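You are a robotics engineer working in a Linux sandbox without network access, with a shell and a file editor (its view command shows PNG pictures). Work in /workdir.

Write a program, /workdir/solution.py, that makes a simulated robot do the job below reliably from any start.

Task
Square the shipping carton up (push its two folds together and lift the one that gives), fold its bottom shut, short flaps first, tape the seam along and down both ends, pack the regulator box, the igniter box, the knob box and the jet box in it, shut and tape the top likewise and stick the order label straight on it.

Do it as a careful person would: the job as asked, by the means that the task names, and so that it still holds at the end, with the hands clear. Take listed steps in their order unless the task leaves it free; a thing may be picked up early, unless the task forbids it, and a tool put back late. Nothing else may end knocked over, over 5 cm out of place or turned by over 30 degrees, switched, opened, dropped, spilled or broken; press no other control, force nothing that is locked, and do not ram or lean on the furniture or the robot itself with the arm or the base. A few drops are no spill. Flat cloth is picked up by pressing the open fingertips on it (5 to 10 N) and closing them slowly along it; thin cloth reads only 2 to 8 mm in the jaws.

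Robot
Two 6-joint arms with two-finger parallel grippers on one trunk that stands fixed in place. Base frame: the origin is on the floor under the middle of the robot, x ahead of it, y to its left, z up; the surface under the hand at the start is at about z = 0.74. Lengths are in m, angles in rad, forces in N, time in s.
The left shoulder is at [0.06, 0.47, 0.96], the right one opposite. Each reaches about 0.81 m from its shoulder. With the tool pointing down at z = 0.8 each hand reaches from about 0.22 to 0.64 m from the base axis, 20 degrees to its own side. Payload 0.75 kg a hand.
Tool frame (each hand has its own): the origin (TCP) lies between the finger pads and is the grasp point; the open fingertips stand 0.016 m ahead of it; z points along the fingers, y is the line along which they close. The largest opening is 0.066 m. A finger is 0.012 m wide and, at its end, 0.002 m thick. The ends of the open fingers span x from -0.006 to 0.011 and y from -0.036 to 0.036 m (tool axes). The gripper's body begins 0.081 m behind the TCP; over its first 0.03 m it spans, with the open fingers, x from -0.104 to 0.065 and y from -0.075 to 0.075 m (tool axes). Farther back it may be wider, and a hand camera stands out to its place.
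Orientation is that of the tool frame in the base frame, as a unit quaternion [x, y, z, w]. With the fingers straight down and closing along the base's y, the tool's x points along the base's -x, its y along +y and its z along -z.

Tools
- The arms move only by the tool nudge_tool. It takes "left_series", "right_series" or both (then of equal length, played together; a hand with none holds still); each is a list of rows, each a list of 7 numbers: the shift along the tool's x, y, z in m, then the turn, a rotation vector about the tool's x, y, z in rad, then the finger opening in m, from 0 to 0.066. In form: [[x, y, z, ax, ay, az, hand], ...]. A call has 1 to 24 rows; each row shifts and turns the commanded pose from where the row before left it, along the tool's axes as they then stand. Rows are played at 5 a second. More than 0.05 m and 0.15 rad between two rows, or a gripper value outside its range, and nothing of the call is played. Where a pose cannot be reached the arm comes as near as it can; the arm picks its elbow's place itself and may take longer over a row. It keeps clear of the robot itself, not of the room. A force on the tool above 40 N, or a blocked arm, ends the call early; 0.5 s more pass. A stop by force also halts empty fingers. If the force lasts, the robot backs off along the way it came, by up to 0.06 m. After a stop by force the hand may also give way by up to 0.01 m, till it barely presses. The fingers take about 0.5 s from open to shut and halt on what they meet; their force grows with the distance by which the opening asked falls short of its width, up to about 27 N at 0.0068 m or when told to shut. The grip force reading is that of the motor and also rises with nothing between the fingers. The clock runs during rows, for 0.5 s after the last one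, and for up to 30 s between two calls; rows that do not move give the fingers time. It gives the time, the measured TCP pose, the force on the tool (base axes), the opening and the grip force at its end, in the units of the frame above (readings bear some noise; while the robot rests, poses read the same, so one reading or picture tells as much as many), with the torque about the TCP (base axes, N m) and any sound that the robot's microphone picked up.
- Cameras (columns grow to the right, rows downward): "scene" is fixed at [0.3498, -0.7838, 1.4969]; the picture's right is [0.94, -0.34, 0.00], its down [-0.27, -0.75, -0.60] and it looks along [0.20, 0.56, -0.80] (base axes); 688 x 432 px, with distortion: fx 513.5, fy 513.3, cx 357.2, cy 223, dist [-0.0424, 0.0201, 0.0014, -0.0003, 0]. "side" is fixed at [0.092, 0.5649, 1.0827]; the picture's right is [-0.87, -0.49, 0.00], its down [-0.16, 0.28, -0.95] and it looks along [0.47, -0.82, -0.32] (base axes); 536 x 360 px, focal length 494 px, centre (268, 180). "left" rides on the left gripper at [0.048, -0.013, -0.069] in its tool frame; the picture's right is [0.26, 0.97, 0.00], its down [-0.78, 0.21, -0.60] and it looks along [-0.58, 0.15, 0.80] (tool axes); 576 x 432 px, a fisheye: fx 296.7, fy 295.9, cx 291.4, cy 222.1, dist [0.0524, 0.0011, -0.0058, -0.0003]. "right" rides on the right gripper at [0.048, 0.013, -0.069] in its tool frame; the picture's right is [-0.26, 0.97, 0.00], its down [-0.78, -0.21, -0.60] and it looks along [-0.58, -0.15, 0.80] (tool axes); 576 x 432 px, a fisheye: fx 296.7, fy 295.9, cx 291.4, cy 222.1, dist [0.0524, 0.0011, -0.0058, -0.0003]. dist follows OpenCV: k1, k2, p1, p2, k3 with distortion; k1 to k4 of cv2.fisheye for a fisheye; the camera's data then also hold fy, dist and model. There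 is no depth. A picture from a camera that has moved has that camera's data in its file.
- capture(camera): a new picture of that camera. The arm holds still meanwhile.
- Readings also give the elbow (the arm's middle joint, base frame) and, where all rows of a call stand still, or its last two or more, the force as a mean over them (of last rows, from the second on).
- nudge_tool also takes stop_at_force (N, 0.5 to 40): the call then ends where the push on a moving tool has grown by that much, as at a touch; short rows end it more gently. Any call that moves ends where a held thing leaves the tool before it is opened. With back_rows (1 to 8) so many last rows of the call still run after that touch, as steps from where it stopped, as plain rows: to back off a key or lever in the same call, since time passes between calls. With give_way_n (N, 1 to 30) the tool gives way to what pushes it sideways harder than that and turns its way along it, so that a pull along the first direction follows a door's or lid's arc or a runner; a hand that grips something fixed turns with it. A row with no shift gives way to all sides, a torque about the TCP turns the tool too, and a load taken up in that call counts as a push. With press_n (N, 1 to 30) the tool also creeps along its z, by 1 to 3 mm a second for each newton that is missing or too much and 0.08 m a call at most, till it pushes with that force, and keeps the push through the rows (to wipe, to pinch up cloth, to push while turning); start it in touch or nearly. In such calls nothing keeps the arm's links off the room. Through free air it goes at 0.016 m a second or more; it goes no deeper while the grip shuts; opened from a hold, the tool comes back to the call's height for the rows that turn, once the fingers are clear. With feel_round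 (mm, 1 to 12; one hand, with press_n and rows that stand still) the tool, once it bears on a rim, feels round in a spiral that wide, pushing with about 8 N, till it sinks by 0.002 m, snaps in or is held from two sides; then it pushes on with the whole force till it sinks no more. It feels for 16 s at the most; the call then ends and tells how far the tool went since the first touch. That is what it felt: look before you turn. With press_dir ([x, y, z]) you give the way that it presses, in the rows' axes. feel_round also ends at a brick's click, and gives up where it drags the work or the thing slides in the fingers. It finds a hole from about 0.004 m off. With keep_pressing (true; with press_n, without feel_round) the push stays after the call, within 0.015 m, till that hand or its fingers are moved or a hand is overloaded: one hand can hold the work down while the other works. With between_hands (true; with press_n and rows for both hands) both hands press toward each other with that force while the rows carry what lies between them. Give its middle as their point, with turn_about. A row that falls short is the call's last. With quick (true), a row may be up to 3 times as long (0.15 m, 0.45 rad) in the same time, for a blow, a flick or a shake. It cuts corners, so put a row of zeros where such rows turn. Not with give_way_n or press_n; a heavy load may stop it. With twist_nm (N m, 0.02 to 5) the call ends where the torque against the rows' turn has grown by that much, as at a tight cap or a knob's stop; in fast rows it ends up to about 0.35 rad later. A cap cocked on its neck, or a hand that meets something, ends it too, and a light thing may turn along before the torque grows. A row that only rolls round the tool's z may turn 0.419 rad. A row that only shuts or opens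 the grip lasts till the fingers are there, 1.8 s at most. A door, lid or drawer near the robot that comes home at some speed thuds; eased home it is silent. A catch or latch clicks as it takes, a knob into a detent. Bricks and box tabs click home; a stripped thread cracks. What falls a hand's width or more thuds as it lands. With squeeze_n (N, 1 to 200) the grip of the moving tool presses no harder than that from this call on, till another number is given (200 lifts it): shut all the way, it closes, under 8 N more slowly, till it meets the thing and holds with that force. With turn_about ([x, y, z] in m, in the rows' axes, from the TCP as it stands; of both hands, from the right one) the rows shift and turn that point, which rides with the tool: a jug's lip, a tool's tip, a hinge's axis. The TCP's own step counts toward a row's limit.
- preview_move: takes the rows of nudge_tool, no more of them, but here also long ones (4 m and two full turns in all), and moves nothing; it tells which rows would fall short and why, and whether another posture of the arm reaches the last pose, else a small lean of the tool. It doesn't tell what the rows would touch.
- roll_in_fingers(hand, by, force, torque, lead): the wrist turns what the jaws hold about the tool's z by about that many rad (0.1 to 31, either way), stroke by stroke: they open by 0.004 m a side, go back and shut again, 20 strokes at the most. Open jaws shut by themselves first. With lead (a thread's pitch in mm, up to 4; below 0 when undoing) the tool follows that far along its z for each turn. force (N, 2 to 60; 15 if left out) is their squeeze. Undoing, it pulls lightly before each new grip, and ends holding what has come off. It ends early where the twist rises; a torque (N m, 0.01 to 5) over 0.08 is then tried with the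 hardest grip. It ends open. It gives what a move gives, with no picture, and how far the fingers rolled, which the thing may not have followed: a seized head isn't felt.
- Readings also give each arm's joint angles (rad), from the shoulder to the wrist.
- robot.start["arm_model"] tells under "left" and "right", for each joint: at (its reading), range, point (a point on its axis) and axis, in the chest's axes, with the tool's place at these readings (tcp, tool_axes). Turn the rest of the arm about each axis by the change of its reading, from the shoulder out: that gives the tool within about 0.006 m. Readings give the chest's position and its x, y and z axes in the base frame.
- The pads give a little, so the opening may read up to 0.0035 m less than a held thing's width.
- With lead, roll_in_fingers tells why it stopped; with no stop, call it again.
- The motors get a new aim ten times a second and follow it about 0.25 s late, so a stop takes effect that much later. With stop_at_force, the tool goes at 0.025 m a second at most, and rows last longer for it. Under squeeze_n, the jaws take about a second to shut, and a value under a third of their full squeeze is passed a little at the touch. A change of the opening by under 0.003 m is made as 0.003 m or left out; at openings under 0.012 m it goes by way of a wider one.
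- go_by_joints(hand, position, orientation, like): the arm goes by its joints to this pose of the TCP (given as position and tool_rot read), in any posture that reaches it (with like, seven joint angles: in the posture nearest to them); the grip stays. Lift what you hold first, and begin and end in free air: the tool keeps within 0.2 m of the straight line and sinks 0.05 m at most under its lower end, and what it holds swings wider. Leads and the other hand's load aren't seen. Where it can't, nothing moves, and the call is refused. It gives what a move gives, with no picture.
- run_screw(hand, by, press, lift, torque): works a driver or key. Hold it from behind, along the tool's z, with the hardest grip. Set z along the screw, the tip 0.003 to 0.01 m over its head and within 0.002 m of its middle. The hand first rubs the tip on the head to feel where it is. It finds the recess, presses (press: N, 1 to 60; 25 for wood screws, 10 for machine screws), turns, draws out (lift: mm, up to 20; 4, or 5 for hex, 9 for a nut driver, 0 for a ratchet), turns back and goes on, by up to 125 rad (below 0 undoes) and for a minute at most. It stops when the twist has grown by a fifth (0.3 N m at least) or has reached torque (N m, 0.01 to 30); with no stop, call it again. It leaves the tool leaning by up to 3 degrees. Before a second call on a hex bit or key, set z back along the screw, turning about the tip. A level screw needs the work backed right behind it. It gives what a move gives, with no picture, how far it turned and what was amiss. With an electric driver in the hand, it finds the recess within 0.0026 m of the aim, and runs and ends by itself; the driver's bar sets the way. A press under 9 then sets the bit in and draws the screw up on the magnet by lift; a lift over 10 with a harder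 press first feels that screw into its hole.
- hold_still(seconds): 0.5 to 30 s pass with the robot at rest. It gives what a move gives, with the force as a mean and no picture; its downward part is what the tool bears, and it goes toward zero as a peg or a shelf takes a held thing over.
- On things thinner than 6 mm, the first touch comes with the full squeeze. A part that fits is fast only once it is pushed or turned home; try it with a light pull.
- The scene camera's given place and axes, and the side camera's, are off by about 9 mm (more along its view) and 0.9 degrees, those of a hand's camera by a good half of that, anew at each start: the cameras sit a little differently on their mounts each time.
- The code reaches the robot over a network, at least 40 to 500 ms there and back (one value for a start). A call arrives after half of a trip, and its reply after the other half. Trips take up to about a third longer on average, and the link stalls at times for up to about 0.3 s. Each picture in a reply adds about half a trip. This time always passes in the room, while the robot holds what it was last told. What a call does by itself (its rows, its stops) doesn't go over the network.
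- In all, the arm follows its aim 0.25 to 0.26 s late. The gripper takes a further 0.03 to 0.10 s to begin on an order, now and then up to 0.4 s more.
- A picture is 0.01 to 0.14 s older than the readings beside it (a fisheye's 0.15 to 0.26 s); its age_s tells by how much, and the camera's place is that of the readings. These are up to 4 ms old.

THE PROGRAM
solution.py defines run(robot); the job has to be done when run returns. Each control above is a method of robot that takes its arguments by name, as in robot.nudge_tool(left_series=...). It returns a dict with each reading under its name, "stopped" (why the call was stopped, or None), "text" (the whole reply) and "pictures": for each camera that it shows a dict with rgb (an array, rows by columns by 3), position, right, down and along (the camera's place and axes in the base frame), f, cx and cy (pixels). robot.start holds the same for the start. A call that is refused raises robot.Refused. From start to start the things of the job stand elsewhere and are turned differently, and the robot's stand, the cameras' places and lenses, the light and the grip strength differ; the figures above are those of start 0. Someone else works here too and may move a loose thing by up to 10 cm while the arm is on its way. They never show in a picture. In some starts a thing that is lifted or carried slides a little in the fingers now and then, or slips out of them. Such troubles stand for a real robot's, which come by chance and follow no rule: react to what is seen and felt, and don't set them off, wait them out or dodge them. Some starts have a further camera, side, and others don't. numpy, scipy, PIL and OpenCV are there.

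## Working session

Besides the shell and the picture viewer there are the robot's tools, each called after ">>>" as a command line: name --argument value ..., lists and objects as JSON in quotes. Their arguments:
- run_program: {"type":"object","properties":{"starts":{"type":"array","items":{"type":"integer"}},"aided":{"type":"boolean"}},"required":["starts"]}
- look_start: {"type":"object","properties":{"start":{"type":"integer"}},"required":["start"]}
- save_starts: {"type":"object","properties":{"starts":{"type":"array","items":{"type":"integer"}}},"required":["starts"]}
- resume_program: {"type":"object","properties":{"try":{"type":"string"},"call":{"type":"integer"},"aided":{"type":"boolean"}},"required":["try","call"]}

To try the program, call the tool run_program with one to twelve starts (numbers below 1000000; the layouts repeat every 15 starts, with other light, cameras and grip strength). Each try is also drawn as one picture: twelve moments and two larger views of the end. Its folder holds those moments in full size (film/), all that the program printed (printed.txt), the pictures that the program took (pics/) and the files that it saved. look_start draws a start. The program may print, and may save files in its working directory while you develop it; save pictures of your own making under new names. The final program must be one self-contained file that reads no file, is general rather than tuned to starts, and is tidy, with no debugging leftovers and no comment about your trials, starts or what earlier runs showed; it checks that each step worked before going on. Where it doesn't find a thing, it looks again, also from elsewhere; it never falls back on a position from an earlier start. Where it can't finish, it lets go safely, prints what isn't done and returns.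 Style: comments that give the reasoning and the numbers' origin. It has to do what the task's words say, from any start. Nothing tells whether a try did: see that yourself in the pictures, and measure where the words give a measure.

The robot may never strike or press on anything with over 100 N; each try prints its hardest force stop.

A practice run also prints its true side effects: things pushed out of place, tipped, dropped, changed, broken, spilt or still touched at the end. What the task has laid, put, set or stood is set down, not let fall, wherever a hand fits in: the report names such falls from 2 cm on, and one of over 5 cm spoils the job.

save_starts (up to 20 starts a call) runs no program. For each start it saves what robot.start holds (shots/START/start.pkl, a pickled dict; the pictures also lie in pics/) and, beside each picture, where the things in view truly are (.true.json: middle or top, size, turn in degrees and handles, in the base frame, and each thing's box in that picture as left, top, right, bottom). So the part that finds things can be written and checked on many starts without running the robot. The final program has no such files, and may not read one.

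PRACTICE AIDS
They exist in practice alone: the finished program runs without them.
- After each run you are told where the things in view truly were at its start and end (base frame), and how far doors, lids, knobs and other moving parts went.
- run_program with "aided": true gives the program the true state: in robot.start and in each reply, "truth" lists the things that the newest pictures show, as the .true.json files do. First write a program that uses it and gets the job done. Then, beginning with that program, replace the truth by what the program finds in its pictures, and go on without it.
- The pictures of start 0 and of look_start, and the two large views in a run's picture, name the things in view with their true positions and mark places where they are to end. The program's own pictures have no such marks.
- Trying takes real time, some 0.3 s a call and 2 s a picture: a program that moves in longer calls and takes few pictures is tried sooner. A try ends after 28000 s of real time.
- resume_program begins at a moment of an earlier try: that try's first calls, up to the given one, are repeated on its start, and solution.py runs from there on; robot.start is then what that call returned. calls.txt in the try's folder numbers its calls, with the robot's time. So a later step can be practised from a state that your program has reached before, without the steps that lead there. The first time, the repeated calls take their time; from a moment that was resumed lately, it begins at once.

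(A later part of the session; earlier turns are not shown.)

>>> run_program --starts '[15,22,25,26,27,28,29,30,31,32,33,34]' --aided true

```text
start 15: the program ran to its end; ended at 1626 s after 695 calls; force stops 0; side effects: none; picture: runs/109_start15/film.png
truly, at the start (base frame, m): shipping carton middle [0.57, -0.259, 0.742], turned -93.0 degrees; regulator box middle [0.443, 0.027, 0.759], turned 161.0 degrees; shipping carton inside top [0.526, -0.256, 0.828], turned -93.0 degrees; igniter box middle [0.352, 0.095, 0.755], turned -6.0 degrees; knob box middle [0.566, -0.071, 0.759], turned -98.0 degrees; jet box middle [0.452, 0.194, 0.753], turned 140.0 degrees; order label middle [0.542, 0.068, 0.815], turned -92.0 degrees; shipping carton front bottom flap middle [0.476, -0.254, 0.742], turned to 0.0 degrees (shut 90.0, open 0.0); shipping carton left bottom flap middle [0.482, -0.219, 0.749], turned to 0.0 degrees (shut 90.0, open 0.0); shipping carton back bottom flap middle [0.467, -0.423, 0.752], turned to 0.0 degrees (shut 90.0, open 0.0); shipping carton right bottom flap middle [0.469, -0.459, 0.745], turned to -0.0 degrees (shut 90.0, open 0.0); shipping carton left wall middle [0.572, -0.224, 0.749], turned to 2.0 degrees (shut 90.0, open 0.0); shipping carton back wall middle [0.561, -0.428, 0.752], turned to 178.0 degrees (shut 90.0, open 0.0); shipping carton right wall middle [0.559, -0.464, 0.745], turned to 2.0 degrees (shut 90.0, open 0.0); shipping carton left top flap middle [0.662, -0.229, 0.749], turned to 0.0 degrees (shut 90.0, open 0.0); shipping carton front top flap middle [0.664, -0.264, 0.742], turned to 0.0 degrees (shut 90.0, open 0.0)
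truly, at the end (base frame, m): shipping carton middle [0.461, 0.0, 0.792], turned -45.0 degrees; regulator box middle [0.447, -0.108, 0.766], turned -136.0 degrees; shipping carton inside top [0.4, -0.061, 0.748], turned -45.0 degrees; igniter box middle [0.445, -0.106, 0.8], turned 44.0 degrees; knob box middle [0.395, -0.055, 0.764], turned -135.0 degrees; jet box middle [0.398, -0.058, 0.796], turned 135.0 degrees; order label middle [0.431, -0.029, 0.845], turned -136.0 degrees; rack post middle [0.539, 0.393, 0.806], turned -90.0 degrees
truly, parts that move: shipping carton front bottom flap turns from 90 (shut) to 0 (open) degrees: 0 at the start, -2.5 to 90.4 on the way, 90 at the end; shipping carton left bottom flap turns from 90 (shut) to 0 (open) degrees: 0 at the start, 0 to 162.5 on the way, 89.7 at the end; shipping carton back bottom flap turns from 90 (shut) to 0 (open) degrees: 0 at the start, -1 to 90.4 on the way, 90 at the end; shipping carton right bottom flap turns from 90 (shut) to 0 (open) degrees: -0 at the start, -0 to 161.4 on the way, 89.7 at the end; shipping carton left wall turns from 90 (shut) to 0 (open) degrees: 2 at the start, 2 to 135 on the way, 87.9 at the end; shipping carton back wall turns from 90 (shut) to 0 (open) degrees: 178 at the start, 45 to 178 on the way, 92.1 at the end; shipping carton right wall turns from 90 (shut) to 0 (open) degrees: 2 at the start, 2 to 135 on the way, 87.9 at the end; shipping carton left top flap turns from 90 (shut) to 0 (open) degrees: 0 at the start, 0 to 157.8 on the way, 90 at the end

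start 22: the program ran to its end; ended at 1489 s after 707 calls; force stops 0; side effects: none; picture: runs/109_start22/film.png
truly, at the start (base frame, m): shipping carton middle [0.454, -0.084, 0.742], turned -90.0 degrees; regulator box middle [0.336, 0.142, 0.759], turned 29.0 degrees; shipping carton inside top [0.409, -0.084, 0.828], turned -90.0 degrees; igniter box middle [0.348, 0.297, 0.755], turned -43.0 degrees; knob box middle [0.536, 0.083, 0.759], turned -76.0 degrees; jet box middle [0.483, 0.19, 0.753], turned -76.0 degrees; order label middle [0.574, 0.192, 0.815], turned -90.0 degrees; shipping carton front bottom flap middle [0.36, -0.084, 0.742], turned to 0.0 degrees (shut 90.0, open 0.0); shipping carton left bottom flap middle [0.364, -0.048, 0.749], turned to 0.0 degrees (shut 90.0, open 0.0); shipping carton back bottom flap middle [0.36, -0.253, 0.752], turned to 0.0 degrees (shut 90.0, open 0.0); shipping carton left wall middle [0.454, -0.048, 0.749], turned to 2.0 degrees (shut 90.0, open 0.0); shipping carton back wall middle [0.454, -0.253, 0.752], turned to 178.0 degrees (shut 90.0, open 0.0); shipping carton right bottom flap middle [0.364, -0.289, 0.745], turned to -0.0 degrees (shut 90.0, open 0.0); label feeder middle [0.6, 0.191, 0.777], turned -90.0 degrees; shipping carton right wall middle [0.454, -0.289, 0.745], turned to 2.0 degrees (shut 90.0, open 0.0); shipping carton left top flap middle [0.544, -0.048, 0.749], turned to 0.0 degrees (shut 90.0, open 0.0)
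truly, at the end (base frame, m): shipping carton middle [0.447, -0.014, 0.792], turned -42.0 degrees; regulator box middle [0.439, -0.12, 0.766], turned 48.0 degrees; shipping carton inside top [0.389, -0.079, 0.748], turned -42.0 degrees; igniter box middle [0.437, -0.123, 0.8], turned 47.0 degrees; knob box middle [0.384, -0.072, 0.764], turned 138.0 degrees; jet box middle [0.387, -0.074, 0.796], turned -42.0 degrees; order label middle [0.417, -0.046, 0.845], turned -133.0 degrees; rack post middle [0.489, 0.493, 0.806], turned -90.0 degrees; rack post middle [0.489, 0.543, 0.806], turned -90.0 degrees; brass thumb nut middle [0.36, 0.543, 0.761], turned -90.0 degrees; brass thumb nut middle [0.416, 0.543, 0.761], turned -90.0 degrees; brass thumb nut middle [0.304, 0.543, 0.761], turned -90.0 degrees; parts board middle [0.399, 0.519, 0.753], turned -90.0 degrees
truly, parts that move: shipping carton front bottom flap turns from 90 (shut) to 0 (open) degrees: 0 at the start, -2.6 to 90.3 on the way, 90 at the end; shipping carton left bottom flap turns from 90 (shut) to 0 (open) degrees: 0 at the start, 0 to 170.7 on the way, 89.7 at the end; shipping carton back bottom flap turns from 90 (shut) to 0 (open) degrees: 0 at the start, -2 to 90.4 on the way, 90 at the end; shipping carton left wall turns from 90 (shut) to 0 (open) degrees: 2 at the start, 2 to 135 on the way, 87.8 at the end; shipping carton back wall turns from 90 (shut) to 0 (open) degrees: 178 at the start, 45 to 178 on the way, 92.2 at the end; shipping carton right bottom flap turns from 90 (shut) to 0 (open) degrees: -0 at the start, -0 to 163 on the way, 89.7 at the end; shipping carton right wall turns from 90 (shut) to 0 (open) degrees: 2 at the start, 2 to 135 on the way, 87.8 at the end;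 shipping carton left top flap turns from 90 (shut) to 0 (open) degrees: 0 at the start, 0 to 159.5 on the way, 90 at the end
Mishap in 'pack the igniter box': stopped in row 12 (left hand): the held thing left the tool; the commanded pose is now the measured one
again: pack the igniter box
Mishap in 'pack the jet box': stopped in row 8 (left hand): the held thing left the tool; the commanded pose is now the measured one
again: pack the jet box

start 25: the program ran to its end; ended at 1558 s after 705 calls; force stops 0; side effects: none; picture: runs/109_start25/film.png
truly, at the start (base frame, m): shipping carton middle [0.448, -0.143, 0.742], turned -92.0 degrees; regulator box middle [0.369, 0.103, 0.759], turned -36.0 degrees; shipping carton inside top [0.403, -0.141, 0.828], turned -92.0 degrees; igniter box middle [0.41, 0.286, 0.755], turned -32.0 degrees; knob box middle [0.475, 0.046, 0.759], turned 136.0 degrees; jet box middle [0.562, 0.074, 0.753], turned 86.0 degrees; order label middle [0.537, 0.233, 0.815], turned -107.0 degrees; shipping carton left bottom flap middle [0.359, -0.105, 0.749], turned to 0.0 degrees (shut 90.0, open 0.0); shipping carton front bottom flap middle [0.354, -0.14, 0.742], turned to 0.0 degrees (shut 90.0, open 0.0); shipping carton left wall middle [0.449, -0.108, 0.749], turned to 2.0 degrees (shut 90.0, open 0.0); label feeder middle [0.562, 0.226, 0.777], turned -107.0 degrees; shipping carton back bottom flap middle [0.348, -0.309, 0.752], turned to 0.0 degrees (shut 90.0, open 0.0); shipping carton left top flap middle [0.539, -0.111, 0.749], turned to 0.0 degrees (shut 90.0, open 0.0); shipping carton back wall middle [0.442, -0.313, 0.752], turned to 178.0 degrees (shut 90.0, open 0.0); shipping carton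 front top flap middle [0.542, -0.146, 0.742], turned to 0.0 degrees (shut 90.0, open 0.0); shipping carton right bottom flap middle [0.351, -0.345, 0.745], turned to -0.0 degrees (shut 90.0, open 0.0)
truly, at the end (base frame, m): shipping carton middle [0.45, -0.006, 0.792], turned -39.0 degrees; regulator box middle [0.444, -0.113, 0.766], turned 51.0 degrees; shipping carton inside top [0.395, -0.073, 0.748], turned -39.0 degrees; igniter box middle [0.45, -0.116, 0.8], turned -129.0 degrees; knob box middle [0.388, -0.067, 0.764], turned -129.0 degrees; jet box middle [0.392, -0.069, 0.796], turned 141.0 degrees; order label middle [0.421, -0.043, 0.845], turned -130.0 degrees; rack post middle [0.489, 0.443, 0.806], turned -90.0 degrees; parts board middle [0.399, 0.469, 0.753], turned -90.0 degrees; red tape gun middle [0.478, -0.505, 0.769], turned 0.0 degrees
truly, parts that move: shipping carton left bottom flap turns from 90 (shut) to 0 (open) degrees: 0 at the start, 0 to 158.5 on the way, 89.7 at the end; shipping carton front bottom flap turns from 90 (shut) to 0 (open) degrees: 0 at the start, -2.5 to 90.3 on the way, 90 at the end; shipping carton left wall turns from 90 (shut) to 0 (open) degrees: 2 at the start, 2 to 135 on the way, 87.9 at the end; shipping carton back bottom flap turns from 90 (shut) to 0 (open) degrees: 0 at the start, -1 to 90.3 on the way, 90 at the end; shipping carton left top flap turns from 90 (shut) to 0 (open) degrees: 0 at the start, 0 to 159.2 on the way, 90.2 at the end; shipping carton back wall turns from 90 (shut) to 0 (open) degrees: 178 at the start, 45 to 178 on the way, 92.1 at the end; shipping carton front top flap turns from 90 (shut) to 0 (open) degrees: 0 at the start, -50.8 to 90.3 on the way, 90.3 at the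 end; shipping carton right bottom flap turns from 90 (shut) to 0 (open) degrees: -0 at the start, -0 to 156.2 on the way, 89.7 at the end
Mishap in 'make room': stopped in row 7 (left hand): the held thing left the tool; the commanded pose is now the measured one
again: make room

start 26: the program ran to its end; ended at 455 s after 228 calls; force stops 2, the hardest at 41 N; side effects: spares front bottom is still touched; picture: runs/109_start26/film.png
truly, at the start (base frame, m): shipping carton middle [0.419, -0.263, 0.742], turned -84.0 degrees; regulator box middle [0.398, -0.045, 0.759], turned 137.0 degrees; shipping carton inside top [0.374, -0.267, 0.828], turned -84.0 degrees; igniter box middle [0.47, 0.119, 0.755], turned -91.0 degrees; knob box middle [0.497, -0.049, 0.759], turned 96.0 degrees; jet box middle [0.335, 0.115, 0.753], turned -176.0 degrees; order label middle [0.574, 0.042, 0.815], turned -90.0 degrees; shipping carton left bottom flap middle [0.326, -0.237, 0.749], turned to 0.0 degrees (shut 90.0, open 0.0); shipping carton left wall middle [0.415, -0.228, 0.749], turned to 2.0 degrees (shut 90.0, open 0.0); shipping carton front bottom flap middle [0.325, -0.272, 0.742], turned to 0.0 degrees (shut 90.0, open 0.0); label feeder middle [0.6, 0.041, 0.777], turned -90.0 degrees; shipping carton left top flap middle [0.505, -0.219, 0.749], turned to 0.0 degrees (shut 90.0, open 0.0); shipping carton front top flap middle [0.512, -0.254, 0.742], turned to 0.0 degrees (shut 90.0, open 0.0); shipping carton back bottom flap middle [0.342, -0.441, 0.752], turned to 0.0 degrees (shut 90.0, open 0.0); shipping carton back wall middle [0.436, -0.432, 0.752], turned to 178.0 degrees (shut 90.0, open 0.0); rack post middle [0.489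, 0.343, 0.806], turned -90.0 degrees
truly, at the end (base frame, m): regulator box middle [0.397, 0.195, 0.759], turned 94.0 degrees; shipping carton inside top [0.261, -0.142, 0.896], turned -82.0 degrees; igniter box middle [0.499, 0.146, 0.755], turned 149.0 degrees; knob box middle [0.609, 0.163, 0.759], turned 52.0 degrees; jet box middle [0.301, 0.164, 0.753], turned 90.0 degrees; order label middle [0.574, 0.042, 0.815], turned -90.0 degrees; shipping carton right bottom flap middle [0.237, -0.276, 0.915], turned to 1.3 degrees (shut 90.0, open 0.0); shipping carton right wall middle [0.318, -0.266, 0.876], turned to 84.1 degrees (shut 90.0, open 0.0); shipping carton back bottom flap middle [0.256, -0.16, 0.995], turned to -0.8 degrees (shut 90.0, open 0.0); rack post middle [0.489, 0.393, 0.806], turned -90.0 degrees; shipping carton back wall middle [0.34, -0.149, 0.954], turned to 95.9 degrees (shut 90.0, open 0.0); shipping carton right top flap middle [0.398, -0.256, 0.837], turned to -0.0 degrees (shut 90.0, open 0.0); rack post middle [0.489, 0.343, 0.806], turned -90.0 degrees; brass thumb nut middle [0.36, 0.393, 0.761], turned -90.0 degrees; short burner tube middle [0.39, 0.524, 0.749], turned -90.0 degrees; short burner tube middle [0.39, 0.464, 0.749], turned -89.0 degrees
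truly, parts that move: shipping carton left bottom flap turns from 90 (shut) to 0 (open) degrees: 0 at the start, 0 to 0.9 on the way, 0.9 at the end; shipping carton left wall turns from 90 (shut) to 0 (open) degrees: 2 at the start, 2 to 135 on the way, 84.1 at the end; shipping carton front bottom flap turns from 90 (shut) to 0 (open) degrees: 0 at the start, 0 to 0.3 on the way, 0.3 at the end; shipping carton left top flap turns from 90 (shut) to 0 (open) degrees: 0 at the start, 0 to 2.4 on the way, 0.9 at the end; shipping carton front top flap turns from 90 (shut) to 0 (open) degrees: 0 at the start, 0 to 0.1 on the way, 0.1 at the end; shipping carton back bottom flap turns from 90 (shut) to 0 (open) degrees: 0 at the start, -2 to 1.7 on the way, -0.8 at the end; shipping carton back wall turns from 90 (shut) to 0 (open) degrees: 178 at the start, 45 to 178 on the way, 95.9 at the end; shipping carton right bottom flap turns from 90 (shut) to 0 (open) degrees: -0 at the start, -0 to 3.4 on the way, 1.3 at the end
Mishap in 'make room': the knob box sits askew in the fingers
again: make room
Gave up: the carton is not to be made out. Not done: stand it bottom up; place it for taping; fold the short bottom flaps; shut and tape the bottom; turn the carton over; place it for packing; open its top wide; pack the regulator box; pack the igniter box; pack the knob box; pack the jet box; place it for taping again; fold the short top flaps; shut and tape the top; stick the label on; put the tape gun back

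start 27: the program ran to its end; ended at 1624 s after 641 calls; force stops 0; side effects: none; picture: runs/109_start27/film.png
truly, at the start (base frame, m): shipping carton middle [0.383, -0.103, 0.742], turned -81.0 degrees; regulator box middle [0.384, 0.077, 0.759], turned -101.0 degrees; shipping carton inside top [0.339, -0.11, 0.828], turned -81.0 degrees; igniter box middle [0.414, 0.276, 0.755], turned -82.0 degrees; knob box middle [0.55, 0.029, 0.759], turned 5.0 degrees; jet box middle [0.409, 0.191, 0.753], turned -116.0 degrees; order label middle [0.572, 0.134, 0.815], turned -88.0 degrees; shipping carton front bottom flap middle [0.29, -0.118, 0.742], turned to 0.0 degrees (shut 90.0, open 0.0); shipping carton left bottom flap middle [0.289, -0.082, 0.749], turned to 0.0 degrees (shut 90.0, open 0.0); shipping carton left wall middle [0.377, -0.068, 0.749], turned to 2.0 degrees (shut 90.0, open 0.0); shipping carton back bottom flap middle [0.318, -0.285, 0.752], turned to 0.0 degrees (shut 90.0, open 0.0); shipping carton back wall middle [0.41, -0.27, 0.752], turned to 178.0 degrees (shut 90.0, open 0.0); shipping carton left top flap middle [0.466, -0.054, 0.749], turned to 0.0 degrees (shut 90.0, open 0.0); shipping carton front top flap middle [0.476, -0.088, 0.742], turned to 0.0 degrees (shut 90.0, open 0.0); shipping carton right bottom flap middle [0.327, -0.319, 0.745], turned to -0.0 degrees (shut 90.0, open 0.0); shipping carton right wall middle [0.416, -0.305, 0.745], turned to 2.0 degrees (shut 90.0, open 0.0)
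truly, at the end (base frame, m): shipping carton middle [0.467, 0.003, 0.792], turned -41.0 degrees; regulator box middle [0.458, -0.105, 0.766], turned 49.0 degrees; shipping carton inside top [0.41, -0.063, 0.748], turned -41.0 degrees; igniter box middle [0.456, -0.103, 0.8], turned -131.0 degrees; knob box middle [0.401, -0.054, 0.765], turned -43.0 degrees; jet box middle [0.407, -0.06, 0.796], turned 139.0 degrees; order label middle [0.437, -0.027, 0.845], turned -133.0 degrees; rack post middle [0.489, 0.493, 0.806], turned -90.0 degrees; rack post middle [0.489, 0.443, 0.806], turned -90.0 degrees; brass thumb nut middle [0.36, 0.493, 0.761], turned -90.0 degrees; brass thumb nut middle [0.416, 0.493, 0.761], turned -90.0 degrees; brass thumb nut middle [0.304, 0.493, 0.761], turned -90.0 degrees
truly, parts that move: shipping carton front bottom flap turns from 90 (shut) to 0 (open) degrees: 0 at the start, -1.7 to 90.4 on the way, 90 at the end; shipping carton left bottom flap turns from 90 (shut) to 0 (open) degrees: 0 at the start, 0 to 170.8 on the way, 89.7 at the end; shipping carton left wall turns from 90 (shut) to 0 (open) degrees: 2 at the start, 2 to 135 on the way, 87.8 at the end; shipping carton back bottom flap turns from 90 (shut) to 0 (open) degrees: 0 at the start, -1.5 to 90.3 on the way, 90 at the end; shipping carton back wall turns from 90 (shut) to 0 (open) degrees: 178 at the start, 45 to 178 on the way, 92.2 at the end; shipping carton left top flap turns from 90 (shut) to 0 (open) degrees: 0 at the start, 0 to 157.8 on the way, 90.3 at the end; shipping carton front top flap turns from 90 (shut) to 0 (open) degrees: 0 at the start, -53.5 to 90.3 on the way, 90.3 at the end; shipping carton right bottom flap turns from 90 (shut) to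 0 (open) degrees: -0 at the start, -0 to 157.2 on the way, 89.7 at the end

start 28: the program ran to its end; ended at 1569 s after 686 calls; force stops 0; side effects: none; picture: runs/109_start28/film.png
truly, at the start (base frame, m): shipping carton middle [0.497, -0.247, 0.742], turned -107.0 degrees; regulator box middle [0.402, -0.04, 0.759], turned -92.0 degrees; shipping carton inside top [0.454, -0.234, 0.828], turned -107.0 degrees; igniter box middle [0.379, 0.078, 0.755], turned 89.0 degrees; knob box middle [0.462, 0.196, 0.759], turned 114.0 degrees; jet box middle [0.562, 0.179, 0.753], turned 103.0 degrees; order label middle [0.575, 0.039, 0.815], turned -98.0 degrees; shipping carton front bottom flap middle [0.407, -0.22, 0.742], turned to 0.0 degrees (shut 90.0, open 0.0); shipping carton left bottom flap middle [0.421, -0.188, 0.749], turned to 0.0 degrees (shut 90.0, open 0.0); shipping carton back bottom flap middle [0.359, -0.383, 0.752], turned to 0.0 degrees (shut 90.0, open 0.0); shipping carton left wall middle [0.507, -0.213, 0.749], turned to 2.0 degrees (shut 90.0, open 0.0); shipping carton right bottom flap middle [0.353, -0.418, 0.745], turned to -0.0 degrees (shut 90.0, open 0.0); shipping carton back wall middle [0.449, -0.41, 0.752], turned to 178.0 degrees (shut 90.0, open 0.0); shipping carton right wall middle [0.439, -0.444, 0.745], turned to 2.0 degrees (shut 90.0, open 0.0); shipping carton left top flap middle [0.593, -0.239, 0.749], turned to 0.0 degrees (shut 90.0, open 0.0); shipping carton front top flap middle [0.587, -0.273, 0.742], turned to 0.0 degrees (shut 90.0, open 0.0)
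truly, at the end (base frame, m): shipping carton middle [0.464, -0.01, 0.792], turned -44.0 degrees; regulator box middle [0.449, -0.115, 0.766], turned -133.0 degrees; igniter box middle [0.45, -0.115, 0.8], turned 47.0 degrees; knob box middle [0.392, -0.07, 0.764], turned -133.0 degrees; jet box middle [0.399, -0.067, 0.796], turned 136.0 degrees; order label middle [0.435, -0.041, 0.845], turned -134.0 degrees; rack post middle [0.489, 0.393, 0.806], turned -90.0 degrees; rack post middle [0.489, 0.343, 0.806], turned -90.0 degrees; short burner tube middle [0.39, 0.524, 0.749], turned -90.0 degrees; short burner tube middle [0.39, 0.464, 0.749], turned -89.0 degrees; brass thumb nut middle [0.416, 0.393, 0.761], turned -90.0 degrees
truly, parts that move: shipping carton front bottom flap turns from 90 (shut) to 0 (open) degrees: 0 at the start, -2.5 to 90.3 on the way, 90 at the end; shipping carton left bottom flap turns from 90 (shut) to 0 (open) degrees: 0 at the start, 0 to 153.5 on the way, 89.7 at the end; shipping carton back bottom flap turns from 90 (shut) to 0 (open) degrees: 0 at the start, -0.2 to 90.3 on the way, 90 at the end; shipping carton left wall turns from 90 (shut) to 0 (open) degrees: 2 at the start, 2 to 135 on the way, 87.9 at the end; shipping carton right bottom flap turns from 90 (shut) to 0 (open) degrees: -0 at the start, -0 to 157.6 on the way, 89.7 at the end; shipping carton back wall turns from 90 (shut) to 0 (open) degrees: 178 at the start, 45 to 178 on the way, 92.1 at the end; shipping carton right wall turns from 90 (shut) to 0 (open) degrees: 2 at the start, 2 to 135 on the way, 87.9 at the end; shipping carton left top flap turns from 90 (shut) to 0 (open) degrees: 0 at the start, 0 to 157.1 on the way, 90 at the end
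Mishap in 'pack the knob box': the knob box sits askew in the fingers
again: pack the knob box
Mishap in 'pack the knob box': the knob box is not where it was
again: pack the knob box

start 29: the program ran to its end; ended at 1369 s after 631 calls; force stops 0; side effects: none; picture: runs/109_start29/film.png
truly, at the start (base frame, m): shipping carton middle [0.428, -0.145, 0.742], turned -71.0 degrees; regulator box middle [0.356, 0.224, 0.759], turned 67.0 degrees; shipping carton inside top [0.386, -0.159, 0.828], turned -71.0 degrees; igniter box middle [0.318, 0.096, 0.755], turned 166.0 degrees; knob box middle [0.45, 0.053, 0.759], turned -161.0 degrees; jet box middle [0.475, 0.161, 0.753], turned -37.0 degrees; order label middle [0.576, 0.143, 0.815], turned -98.0 degrees; shipping carton left bottom flap middle [0.331, -0.14, 0.749], turned to 0.0 degrees (shut 90.0, open 0.0); shipping carton left wall middle [0.417, -0.112, 0.749], turned to 2.0 degrees (shut 90.0, open 0.0); shipping carton front bottom flap middle [0.339, -0.175, 0.742], turned to 0.0 degrees (shut 90.0, open 0.0); shipping carton left top flap middle [0.502, -0.083, 0.749], turned to 0.0 degrees (shut 90.0, open 0.0); shipping carton front top flap middle [0.517, -0.115, 0.742], turned to 0.0 degrees (shut 90.0, open 0.0); shipping carton back bottom flap middle [0.394, -0.336, 0.752], turned to 0.0 degrees (shut 90.0, open 0.0); shipping carton back wall middle [0.483, -0.306, 0.752], turned to 178.0 degrees (shut 90.0, open 0.0); shipping carton back top flap middle [0.571, -0.275, 0.752], turned to 0.0 degrees (shut 90.0, open 0.0)
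truly, at the end (base frame, m): shipping carton middle [0.446, -0.009, 0.792], turned -41.0 degrees; regulator box middle [0.436, -0.114, 0.766], turned 48.0 degrees; shipping carton inside top [0.389, -0.074, 0.748], turned -41.0 degrees; igniter box middle [0.437, -0.115, 0.8], turned 48.0 degrees; knob box middle [0.38, -0.065, 0.764], turned 139.0 degrees; jet box middle [0.385, -0.072, 0.796], turned -42.0 degrees; order label middle [0.419, -0.041, 0.845], turned -132.0 degrees; rack post middle [0.489, 0.493, 0.806], turned -90.0 degrees; rack post middle [0.489, 0.443, 0.806], turned -90.0 degrees; brass thumb nut middle [0.36, 0.493, 0.761], turned -90.0 degrees; brass thumb nut middle [0.416, 0.493, 0.761], turned -90.0 degrees; brass thumb nut middle [0.304, 0.493, 0.761], turned -90.0 degrees; parts board middle [0.399, 0.469, 0.753], turned -90.0 degrees; short burner tube middle [0.39, 0.564, 0.749], turned -89.0 degrees
truly, parts that move: shipping carton left bottom flap turns from 90 (shut) to 0 (open) degrees: 0 at the start, 0 to 158.1 on the way, 89.7 at the end; shipping carton left wall turns from 90 (shut) to 0 (open) degrees: 2 at the start, 2 to 135 on the way, 88.2 at the end; shipping carton front bottom flap turns from 90 (shut) to 0 (open) degrees: 0 at the start, -2.6 to 90.3 on the way, 90 at the end; shipping carton left top flap turns from 90 (shut) to 0 (open) degrees: 0 at the start, 0 to 157.9 on the way, 90 at the end; shipping carton front top flap turns from 90 (shut) to 0 (open) degrees: 0 at the start, -54.1 to 90.3 on the way, 90.3 at the end; shipping carton back bottom flap turns from 90 (shut) to 0 (open) degrees: 0 at the start, -1.7 to 90.3 on the way, 90 at the end; shipping carton back wall turns from 90 (shut) to 0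 (open) degrees: 178 at the start, 45 to 178 on the way, 91.8 at the end; shipping carton back top flap turns from 90 (shut) to 0 (open) degrees: 0 at the start, -50.2 to 90.3 on the way, 89.7 at the end

start 30: the program ran to its end; ended at 1479 s after 761 calls; force stops 0; side effects: jet box was let fall 4 cm into its place; picture: runs/109_start30/film.png
truly, at the start (base frame, m): shipping carton middle [0.57, -0.259, 0.742], turned -93.0 degrees; regulator box middle [0.443, 0.027, 0.759], turned 161.0 degrees; shipping carton inside top [0.526, -0.256, 0.828], turned -93.0 degrees; igniter box middle [0.352, 0.095, 0.755], turned -6.0 degrees; knob box middle [0.566, -0.071, 0.759], turned -98.0 degrees; jet box middle [0.452, 0.194, 0.753], turned 140.0 degrees; order label middle [0.542, 0.068, 0.815], turned -92.0 degrees; shipping carton left bottom flap middle [0.482, -0.219, 0.749], turned to 0.0 degrees (shut 90.0, open 0.0); shipping carton front bottom flap middle [0.476, -0.254, 0.742], turned to 0.0 degrees (shut 90.0, open 0.0); shipping carton back bottom flap middle [0.467, -0.423, 0.752], turned to 0.0 degrees (shut 90.0, open 0.0); label feeder middle [0.568, 0.068, 0.777], turned -92.0 degrees; shipping carton left wall middle [0.572, -0.224, 0.749], turned to 2.0 degrees (shut 90.0, open 0.0); shipping carton right bottom flap middle [0.469, -0.459, 0.745], turned to -0.0 degrees (shut 90.0, open 0.0); shipping carton back wall middle [0.561, -0.428, 0.752], turned to 178.0 degrees (shut 90.0, open 0.0); brass thumb nut middle [0.354, 0.393, 0.761], turned -90.0 degrees; shipping carton right wall middle [0.559, -0.464, 0.745], turned to 2.0 degrees (shut 90.0, open 0.0)
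truly, at the end (base frame, m): shipping carton middle [0.442, 0.033, 0.792], turned -41.0 degrees; regulator box middle [0.438, -0.076, 0.766], turned -131.0 degrees; shipping carton inside top [0.385, -0.033, 0.748], turned -41.0 degrees; igniter box middle [0.442, -0.08, 0.8], turned -130.0 degrees; knob box middle [0.379, -0.027, 0.764], turned -131.0 degrees; jet box middle [0.417, 0.229, 0.753], turned 179.0 degrees; order label middle [0.542, 0.068, 0.815], turned -92.0 degrees
truly, parts that move: shipping carton left bottom flap turns from 90 (shut) to 0 (open) degrees: 0 at the start, 0 to 154.5 on the way, 89.8 at the end; shipping carton front bottom flap turns from 90 (shut) to 0 (open) degrees: 0 at the start, -2.4 to 90.3 on the way, 90 at the end; shipping carton back bottom flap turns from 90 (shut) to 0 (open) degrees: 0 at the start, -1.5 to 90.3 on the way, 90 at the end; shipping carton left wall turns from 90 (shut) to 0 (open) degrees: 2 at the start, 2 to 135 on the way, 87.7 at the end; shipping carton right bottom flap turns from 90 (shut) to 0 (open) degrees: -0 at the start, -0 to 159 on the way, 89.8 at the end; shipping carton back wall turns from 90 (shut) to 0 (open) degrees: 178 at the start, 45 to 178 on the way, 92.3 at the end; shipping carton right wall turns from 90 (shut) to 0 (open) degrees: 2 at the start, 2 to 135 on the way, 87.7 at the end; shipping carton right top flap turns from 90 (shut) to 0 (open) degrees: -0 at the start, -0 to -0 on the way, -0 at the end
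Mishap in 'make room': the fingers do not get round the regulator box
again: make room
Mishap in 'pack the igniter box': stopped in row 9 (left hand): the held thing left the tool; the commanded pose is now the measured one
again: pack the igniter box
Mishap in 'pack the knob box': stopped in row 8 (left hand): the held thing left the tool; the commanded pose is now the measured one
again: pack the knob box
Mishap in 'pack the jet box': the jet box is not where it was
again: pack the jet box
Mishap in 'pack the jet box': the jet box is not where it was
again: pack the jet box
Mishap in 'pack the jet box': stopped in row 11 (left hand): the held thing left the tool; the commanded pose is now the measured one
again: pack the jet box
Mishap in 'pack the jet box': stopped in row 6 (left hand): the held thing left the tool; the commanded pose is now the measured one
again: pack the jet box
Mishap in 'pack the jet box': the jet box is not where it was
again: pack the jet box
Gave up: it did not work in 5 attempts. Not done: pack the jet box; place it for taping again; fold the short top flaps; shut and tape the top; stick the label on; put the tape gun back

start 31: the program ran to its end; ended at 1737 s after 662 calls; force stops 1, the hardest at 40 N; side effects: none; picture: runs/109_start31/film.png
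truly, at the start (base frame, m): shipping carton middle [0.404, -0.049, 0.742], turned -91.0 degrees; regulator box middle [0.357, 0.283, 0.759], turned -21.0 degrees; shipping carton inside top [0.36, -0.048, 0.828], turned -91.0 degrees; igniter box middle [0.485, 0.325, 0.755], turned 178.0 degrees; knob box middle [0.428, 0.171, 0.759], turned 69.0 degrees; jet box middle [0.328, 0.143, 0.753], turned 31.0 degrees; order label middle [0.567, 0.304, 0.815], turned -99.0 degrees; shipping carton left bottom flap middle [0.315, -0.011, 0.749], turned to 0.0 degrees (shut 90.0, open 0.0); shipping carton left wall middle [0.405, -0.013, 0.749], turned to 2.0 degrees (shut 90.0, open 0.0); shipping carton front bottom flap middle [0.311, -0.046, 0.742], turned to 0.0 degrees (shut 90.0, open 0.0); shipping carton left top flap middle [0.495, -0.016, 0.749], turned to 0.0 degrees (shut 90.0, open 0.0); shipping carton front top flap middle [0.498, -0.051, 0.742], turned to 0.0 degrees (shut 90.0, open 0.0); shipping carton back bottom flap middle [0.307, -0.216, 0.752], turned to 0.0 degrees (shut 90.0, open 0.0); shipping carton back wall middle [0.4, -0.218, 0.752], turned to 178.0 degrees (shut 90.0, open 0.0); shipping carton back top flap middle [0.494, -0.221, 0.752], turned to 0.0 degrees (shut 90.0, open 0.0); label feeder middle [0.592, 0.3, 0.777], turned -99.0 degrees
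truly, at the end (base frame, m): shipping carton middle [0.461, 0.006, 0.792], turned -45.0 degrees; regulator box middle [0.448, -0.103, 0.766], turned 45.0 degrees; shipping carton inside top [0.399, -0.055, 0.748], turned -45.0 degrees; igniter box middle [0.447, -0.101, 0.8], turned -136.0 degrees; knob box middle [0.394, -0.052, 0.764], turned -135.0 degrees; jet box middle [0.397, -0.057, 0.796], turned 136.0 degrees; order label middle [0.435, -0.024, 0.845], turned -136.0 degrees; rack post middle [0.489, 0.543, 0.806], turned -90.0 degrees; rack post middle [0.489, 0.593, 0.806], turned -90.0 degrees; brass thumb nut middle [0.36, 0.593, 0.761], turned -90.0 degrees; brass thumb nut middle [0.416, 0.593, 0.761], turned -90.0 degrees; brass thumb nut middle [0.304, 0.593, 0.761], turned -90.0 degrees; parts board middle [0.399, 0.569, 0.753], turned -90.0 degrees
truly, parts that move: shipping carton left bottom flap turns from 90 (shut) to 0 (open) degrees: 0 at the start, 0 to 156.6 on the way, 89.7 at the end; shipping carton left wall turns from 90 (shut) to 0 (open) degrees: 2 at the start, 2 to 135 on the way, 87.9 at the end; shipping carton front bottom flap turns from 90 (shut) to 0 (open) degrees: 0 at the start, -2.5 to 90.3 on the way, 90 at the end; shipping carton left top flap turns from 90 (shut) to 0 (open) degrees: 0 at the start, 0 to 161.7 on the way, 93.3 at the end; shipping carton front top flap turns from 90 (shut) to 0 (open) degrees: 0 at the start, -50.7 to 90.3 on the way, 90.3 at the end; shipping carton back bottom flap turns from 90 (shut) to 0 (open) degrees: 0 at the start, -2.1 to 90.4 on the way, 90 at the end; shipping carton back wall turns from 90 (shut) to 0 (open) degrees: 178 at the start, 45 to 178 on the way, 92.1 at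 the end; shipping carton back top flap turns from 90 (shut) to 0 (open) degrees: 0 at the start, -51.3 to 90.3 on the way, 89.8 at the end
Mishap in 'make room': the igniter box sits askew in the fingers
again: make room

start 32: the program ran to its end; ended at 1425 s after 640 calls; force stops 0; side effects: none; picture: runs/109_start32/film.png
truly, at the start (base frame, m): shipping carton middle [0.454, -0.184, 0.742], turned -90.0 degrees; regulator box middle [0.328, 0.07, 0.759], turned 77.0 degrees; shipping carton inside top [0.409, -0.184, 0.828], turned -90.0 degrees; igniter box middle [0.388, 0.163, 0.755], turned 3.0 degrees; knob box middle [0.499, -0.021, 0.759], turned -141.0 degrees; jet box middle [0.477, 0.196, 0.753], turned -156.0 degrees; order label middle [0.574, 0.092, 0.815], turned -90.0 degrees; shipping carton front bottom flap middle [0.36, -0.184, 0.742], turned to 0.0 degrees (shut 90.0, open 0.0); shipping carton left bottom flap middle [0.364, -0.148, 0.749], turned to 0.0 degrees (shut 90.0, open 0.0); shipping carton back bottom flap middle [0.36, -0.353, 0.752], turned to 0.0 degrees (shut 90.0, open 0.0); shipping carton left wall middle [0.454, -0.148, 0.749], turned to 2.0 degrees (shut 90.0, open 0.0); shipping carton back wall middle [0.454, -0.353, 0.752], turned to 178.0 degrees (shut 90.0, open 0.0); shipping carton right bottom flap middle [0.364, -0.389, 0.745], turned to -0.0 degrees (shut 90.0, open 0.0); shipping carton right wall middle [0.454, -0.389, 0.745], turned to 2.0 degrees (shut 90.0, open 0.0); shipping carton left top flap middle [0.544, -0.148, 0.749], turned to 0.0 degrees (shut 90.0, open 0.0); shipping carton front top flap middle [0.548, -0.184, 0.742], turned to 0.0 degrees (shut 90.0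, open 0.0)
truly, at the end (base frame, m): shipping carton middle [0.465, 0.003, 0.792], turned -43.0 degrees; regulator box middle [0.456, -0.1, 0.766], turned -133.0 degrees; shipping carton inside top [0.406, -0.061, 0.748], turned -43.0 degrees; igniter box middle [0.456, -0.1, 0.8], turned -132.0 degrees; knob box middle [0.398, -0.053, 0.764], turned -133.0 degrees; jet box middle [0.404, -0.057, 0.796], turned -42.0 degrees; order label middle [0.434, -0.026, 0.845], turned -133.0 degrees; rack post middle [0.489, 0.443, 0.806], turned -90.0 degrees; rack post middle [0.489, 0.393, 0.806], turned -90.0 degrees; brass thumb nut middle [0.36, 0.443, 0.761], turned -90.0 degrees; brass thumb nut middle [0.416, 0.443, 0.761], turned -90.0 degrees; brass thumb nut middle [0.304, 0.443, 0.761], turned -90.0 degrees; short burner tube middle [0.39, 0.514, 0.749], turned -89.0 degrees
truly, parts that move: shipping carton front bottom flap turns from 90 (shut) to 0 (open) degrees: 0 at the start, -2.4 to 90.3 on the way, 90 at the end; shipping carton left bottom flap turns from 90 (shut) to 0 (open) degrees: 0 at the start, 0 to 156 on the way, 89.7 at the end; shipping carton back bottom flap turns from 90 (shut) to 0 (open) degrees: 0 at the start, -1.5 to 90.3 on the way, 90 at the end; shipping carton left wall turns from 90 (shut) to 0 (open) degrees: 2 at the start, 2 to 135 on the way, 89.2 at the end; shipping carton back wall turns from 90 (shut) to 0 (open) degrees: 178 at the start, 45 to 178 on the way, 90.8 at the end; shipping carton right bottom flap turns from 90 (shut) to 0 (open) degrees: -0 at the start, -0 to 158.7 on the way, 89.7 at the end; shipping carton right wall turns from 90 (shut) to 0 (open) degrees: 2 at the start, 2 to 135 on the way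, 89.2 at the end; shipping carton left top flap turns from 90 (shut) to 0 (open) degrees: 0 at the start, 0 to 158.8 on the way, 90.7 at the end

start 33: the program ran to its end; ended at 1566 s after 682 calls; force stops 0; side effects: none; picture: runs/109_start33/film.png
truly, at the start (base frame, m): shipping carton middle [0.454, -0.134, 0.742], turned -90.0 degrees; regulator box middle [0.306, 0.097, 0.759], turned -164.0 degrees; shipping carton inside top [0.409, -0.134, 0.828], turned -90.0 degrees; igniter box middle [0.399, 0.242, 0.755], turned -28.0 degrees; knob box middle [0.455, 0.037, 0.759], turned 141.0 degrees; jet box middle [0.523, 0.246, 0.753], turned -146.0 degrees; order label middle [0.574, 0.142, 0.815], turned -90.0 degrees; shipping carton front bottom flap middle [0.36, -0.134, 0.742], turned to 0.0 degrees (shut 90.0, open 0.0); shipping carton left bottom flap middle [0.364, -0.098, 0.749], turned to 0.0 degrees (shut 90.0, open 0.0); shipping carton back bottom flap middle [0.36, -0.303, 0.752], turned to 0.0 degrees (shut 90.0, open 0.0); shipping carton left wall middle [0.454, -0.098, 0.749], turned to 2.0 degrees (shut 90.0, open 0.0); shipping carton back wall middle [0.454, -0.303, 0.752], turned to 178.0 degrees (shut 90.0, open 0.0); shipping carton right bottom flap middle [0.364, -0.339, 0.745], turned to -0.0 degrees (shut 90.0, open 0.0); shipping carton right wall middle [0.454, -0.339, 0.745], turned to 2.0 degrees (shut 90.0, open 0.0); shipping carton front top flap middle [0.548, -0.134, 0.742], turned to 0.0 degrees (shut 90.0, open 0.0); shipping carton left top flap middle [0.544, -0.098, 0.749], turned to 0.0 degrees (shut 90.0, open 0.0)
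truly, at the end (base frame, m): shipping carton middle [0.453, -0.009, 0.792], turned -41.0 degrees; regulator box middle [0.451, -0.12, 0.766], turned 49.0 degrees; shipping carton inside top [0.396, -0.074, 0.748], turned -41.0 degrees; igniter box middle [0.448, -0.117, 0.8], turned 50.0 degrees; knob box middle [0.391, -0.069, 0.764], turned -132.0 degrees; jet box middle [0.395, -0.071, 0.796], turned -41.0 degrees; order label middle [0.425, -0.042, 0.845], turned -132.0 degrees; rack post middle [0.489, 0.493, 0.806], turned -90.0 degrees; rack post middle [0.489, 0.443, 0.806], turned -90.0 degrees; brass thumb nut middle [0.36, 0.493, 0.761], turned -90.0 degrees; brass thumb nut middle [0.416, 0.493, 0.761], turned -90.0 degrees; brass thumb nut middle [0.304, 0.493, 0.761], turned -90.0 degrees; short burner tube middle [0.39, 0.564, 0.749], turned -89.0 degrees; parts board middle [0.399, 0.469, 0.753], turned -90.0 degrees
truly, parts that move: shipping carton front bottom flap turns from 90 (shut) to 0 (open) degrees: 0 at the start, -2.7 to 90.3 on the way, 90 at the end; shipping carton left bottom flap turns from 90 (shut) to 0 (open) degrees: 0 at the start, 0 to 155.7 on the way, 89.7 at the end; shipping carton back bottom flap turns from 90 (shut) to 0 (open) degrees: 0 at the start, -2.6 to 90.3 on the way, 90 at the end; shipping carton left wall turns from 90 (shut) to 0 (open) degrees: 2 at the start, 2 to 135 on the way, 87.9 at the end; shipping carton back wall turns from 90 (shut) to 0 (open) degrees: 178 at the start, 45 to 178 on the way, 92.1 at the end; shipping carton right bottom flap turns from 90 (shut) to 0 (open) degrees: -0 at the start, -0 to 161.5 on the way, 89.7 at the end; shipping carton right wall turns from 90 (shut) to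 0 (open) degrees: 2 at the start, 2 to 135 on the way, 87.9 at the end; shipping carton front top flap turns from 90 (shut) to 0 (open) degrees: 0 at the start, -55.6 to 90.3 on the way, 90.3 at the end
Mishap in 'square the carton': the fold does not give
again: square the carton

start 34: the program ran to its end; ended at 1518 s after 602 calls; force stops 0; side effects: none; picture: runs/109_start34/film.png
truly, at the start (base frame, m): regulator box middle [0.425, 0.059, 0.759], turned 41.0 degrees; shipping carton inside top [0.459, -0.134, 0.828], turned -90.0 degrees; igniter box middle [0.354, 0.223, 0.755], turned -17.0 degrees; knob box middle [0.532, 0.149, 0.759], turned 177.0 degrees; jet box middle [0.513, 0.256, 0.753], turned 31.0 degrees; order label middle [0.624, 0.142, 0.815], turned -90.0 degrees; shipping carton left bottom flap middle [0.414, -0.098, 0.749], turned to 0.0 degrees (shut 90.0, open 0.0); shipping carton front bottom flap middle [0.41, -0.134, 0.742], turned to 0.0 degrees (shut 90.0, open 0.0); shipping carton left wall middle [0.504, -0.098, 0.749], turned to 2.0 degrees (shut 90.0, open 0.0); shipping carton back bottom flap middle [0.41, -0.303, 0.752], turned to 0.0 degrees (shut 90.0, open 0.0); shipping carton left top flap middle [0.594, -0.098, 0.749], turned to 0.0 degrees (shut 90.0, open 0.0); shipping carton right bottom flap middle [0.414, -0.339, 0.745], turned to -0.0 degrees (shut 90.0, open 0.0); shipping carton back wall middle [0.504, -0.303, 0.752], turned to 178.0 degrees (shut 90.0, open 0.0); shipping carton front top flap middle [0.598, -0.134, 0.742], turned to 0.0 degrees (shut 90.0, open 0.0); shipping carton right wall middle [0.504, -0.339, 0.745], turned to 2.0 degrees (shut 90.0, open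 0.0); shipping carton back top flap middle [0.598, -0.303, 0.752], turned to 0.0 degrees (shut 90.0, open 0.0)
truly, at the end (base frame, m): shipping carton middle [0.444, -0.001, 0.792], turned -41.0 degrees; regulator box middle [0.435, -0.109, 0.766], turned -132.0 degrees; shipping carton inside top [0.387, -0.067, 0.748], turned -41.0 degrees; igniter box middle [0.44, -0.109, 0.8], turned 48.0 degrees; knob box middle [0.378, -0.059, 0.764], turned 137.0 degrees; jet box middle [0.388, -0.066, 0.796], turned -42.0 degrees; order label middle [0.42, -0.028, 0.845], turned -131.0 degrees; rack post middle [0.539, 0.493, 0.806], turned -90.0 degrees; brass thumb nut middle [0.354, 0.493, 0.761], turned -90.0 degrees; brass thumb nut middle [0.41, 0.493, 0.761], turned -90.0 degrees; rack post middle [0.539, 0.443, 0.806], turned -90.0 degrees; brass thumb nut middle [0.466, 0.493, 0.761], turned -90.0 degrees
truly, parts that move: shipping carton left bottom flap turns from 90 (shut) to 0 (open) degrees: 0 at the start, 0 to 152.5 on the way, 89.7 at the end; shipping carton front bottom flap turns from 90 (shut) to 0 (open) degrees: 0 at the start, -2.4 to 90.3 on the way, 90 at the end; shipping carton left wall turns from 90 (shut) to 0 (open) degrees: 2 at the start, 2 to 135 on the way, 87.8 at the end; shipping carton back bottom flap turns from 90 (shut) to 0 (open) degrees: 0 at the start, -2.7 to 90.3 on the way, 90 at the end; shipping carton left top flap turns from 90 (shut) to 0 (open) degrees: 0 at the start, 0 to 158.6 on the way, 90 at the end; shipping carton right bottom flap turns from 90 (shut) to 0 (open) degrees: -0 at the start, -0 to 157.7 on the way, 89.7 at the end; shipping carton back wall turns from 90 (shut) to 0 (open) degrees: 178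 at the start, 45 to 178 on the way, 92.2 at the end; shipping carton front top flap turns from 90 (shut) to 0 (open) degrees: 0 at the start, -52.6 to 90.3 on the way, 90.3 at the end
```

```bash
cd /workdir; dev/sum 109 | cut -c1-170
```

```text
== runs/109_start15
[6 from 5@264] stroke rip | rip rip, rip, rip rip, rip rip, rip, rip | rip rip | rip | 0.1 0.0002
[6 from 5@264] taped [1 1 1] True
[16 from 15@554] stroke rip | rip, rip, rip rip, rip rip, rip, rip, rip | rip | rip, snap, rip | 0.1 0.0003
[16 from 15@554] taped [1 1 1] True
[17 from 16@648] askew 0.14746254278321658
== runs/109_start22
[6 from 5@205] stroke rip | rip rip, rip rip, rip rip, rip, rip | rip rip | | 0.106 0.0002
[6 from 5@205] taped [1 1 1] True
[11 from 10@368] MISHAP stopped in row 12 (left hand): the held thing left the tool; the commanded pose is now the measured one
[11 from 10@368] AGAIN pack the igniter box
[13 from 12@460] MISHAP stopped in row 8 (left hand): the held thing left the tool; the commanded pose is now the measured one
[13 from 12@460] AGAIN pack the jet box
[16 from 15@567] stroke rip | rip rip, rip, rip rip, rip rip, rip, rip | rip rip | snap, rip | 0.1 0.0008
[16 from 15@567] taped [1 1 1] True
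[17 from 16@661] askew 0.09832877606481816
== runs/109_start25
[1 from 0@47] MISHAP stopped in row 7 (left hand): the held thing left the tool; the commanded pose is now the measured one
[1 from 0@47] AGAIN make room
[6 from 5@256] stroke rip | rip rip, rip, rip rip, rip rip, rip, rip rip | rip rip | | 0.106 0.0
[6 from 5@256] taped [1 1 1] True
[16 from 15@564] stroke rip | rip rip, rip, rip rip, rip rip, rip, rip rip | rip rip | snap, rip | 0.106 0.0001
[16 from 15@564] taped [1 1 1] True
[17 from 16@657] askew 0.8576611691642029
== runs/109_start26
[1 from 0@47] MISHAP the knob box sits askew in the fingers
[1 from 0@47] AGAIN make room
[3 from 2@191] TROUBLE the carton is not to be made out
== runs/109_start27
[6 from 5@210] stroke rip, rip | rip, rip, rip rip, rip rip, rip | rip rip | rip | 0.1 0.0001
[6 from 5@210] taped [1 1 1] True
[16 from 15@501] stroke rip | rip, rip, rip rip, rip rip, rip, rip | rip rip | rip | 0.1 0.0001
[16 from 15@501] taped [1 1 1] True
[17 from 16@592] askew 2.307592311025786
== runs/109_start28
[6 from 5@195] stroke rip | rip rip, rip rip, rip rip, rip, rip | rip | rip | 0.1 0.0
[6 from 5@195] taped [1 1 1] True
[12 from 11@385] MISHAP the knob box sits askew in the fingers
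[12 from 11@385] AGAIN pack the knob box
[12 from 11@385] MISHAP the knob box is not where it was
[12 from 11@385] AGAIN pack the knob box
[16 from 15@547] stroke rip, rip | rip, rip rip, rip rip, rip, rip rip | rip | rip, snap, rip | 0.1 0.0
[16 from 15@547] taped [1 1 1] True
[17 from 16@639] askew 0.36237026935324934
== runs/109_start29
[6 from 5@208] stroke rip | rip rip, rip rip, rip rip, rip, rip | rip | rip | 0.1 0.0
[6 from 5@208] taped [1 1 1] True
[16 from 15@493] stroke rip | rip rip, rip, rip rip, rip rip, rip, rip rip | rip | rip, snap, rip | 0.112 0.0
[16 from 15@493] taped [1 1 1] True
[17 from 16@584] askew 0.4139414103639183
== runs/109_start30
[1 from 0@47] MISHAP the fingers do not get round the regulator box
[1 from 0@47] AGAIN make room
[6 from 5@313] stroke rip | rip rip, rip rip, rip rip, rip, rip, rip | rip rip | | 0.106 0.0004
[6 from 5@313] taped [1 1 1] True
[11 from 10@469] MISHAP stopped in row 9 (left hand): the held thing left the tool; the commanded pose is now the measured one
[11 from 10@469] AGAIN pack the igniter box
[12 from 11@537] MISHAP stopped in row 8 (left hand): the held thing left the tool; the commanded pose is now the measured one
[12 from 11@537] AGAIN pack the knob box
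[13 from 12@600] MISHAP the jet box is not where it was
[13 from 12@600] AGAIN pack the jet box
[13 from 12@600] MISHAP the jet box is not where it was
[13 from 12@600] AGAIN pack the jet box
[13 from 12@600] MISHAP stopped in row 11 (left hand): the held thing left the tool; the commanded pose is now the measured one
[13 from 12@600] AGAIN pack the jet box
[13 from 12@600] MISHAP stopped in row 6 (left hand): the held thing left the tool; the commanded pose is now the measured one
[13 from 12@600] AGAIN pack the jet box
[13 from 12@600] MISHAP the jet box is not where it was
[13 from 12@600] AGAIN pack the jet box
[13 from 12@600] TROUBLE it did not work in 5 attempts
== runs/109_start31
[1 from 0@47] MISHAP the igniter box sits askew in the fingers
[1 from 0@47] AGAIN make room
[6 from 5@234] stroke rip | rip, rip, rip rip, rip rip, rip, rip | rip rip | rip | 0.1 0.0003
[6 from 5@234] taped [1 1 1] True
[16 from 15@522] stroke rip | rip, rip, rip rip, rip rip, rip | rip rip | rip | 0.1 0.0003
[16 from 15@522] taped [1 1 1] True
[17 from 16@617] askew 0.13623579771311256
== runs/109_start32
[6 from 5@209] stroke rip | rip rip, rip rip, rip rip, rip | rip | rip | 0.1 0.0004
[6 from 5@209] taped [1 1 1] True
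[16 from 15@498] stroke rip, rip | rip, rip, rip rip, rip rip, rip, rip | rip | rip, snap, rip | 0.1 0.0006
[16 from 15@498] taped [1 1 1] True
[17 from 16@594] askew 0.8984285484208954
== runs/109_start33
[2 from 1@115] MISHAP the fold does not give
[2 from 1@115] AGAIN square the carton
[6 from 5@245] stroke rip | rip rip, rip rip, rip rip, rip, rip | rip | rip | 0.1 0.0
[6 from 5@245] taped [1 1 1] True
[16 from 15@538] stroke rip | rip rip, rip, rip rip, rip rip, rip, rip, rip rip | rip rip | snap, rip | 0.1 0.0
[16 from 15@538] taped [1 1 1] True
[17 from 16@634] askew 1.2170229380924127
== runs/109_start34
[6 from 5@165] stroke rip | rip, rip, rip rip, rip rip, rip, rip, rip | rip | rip | 0.1 0.0003
[6 from 5@165] taped [1 1 1] True
[16 from 15@463] stroke rip | rip, rip rip, rip rip, rip, rip | rip | rip, snap, rip | 0.106 0.0003
[16 from 15@463] taped [1 1 1] True
[17 from 16@554] askew 0.25247088698421294
```

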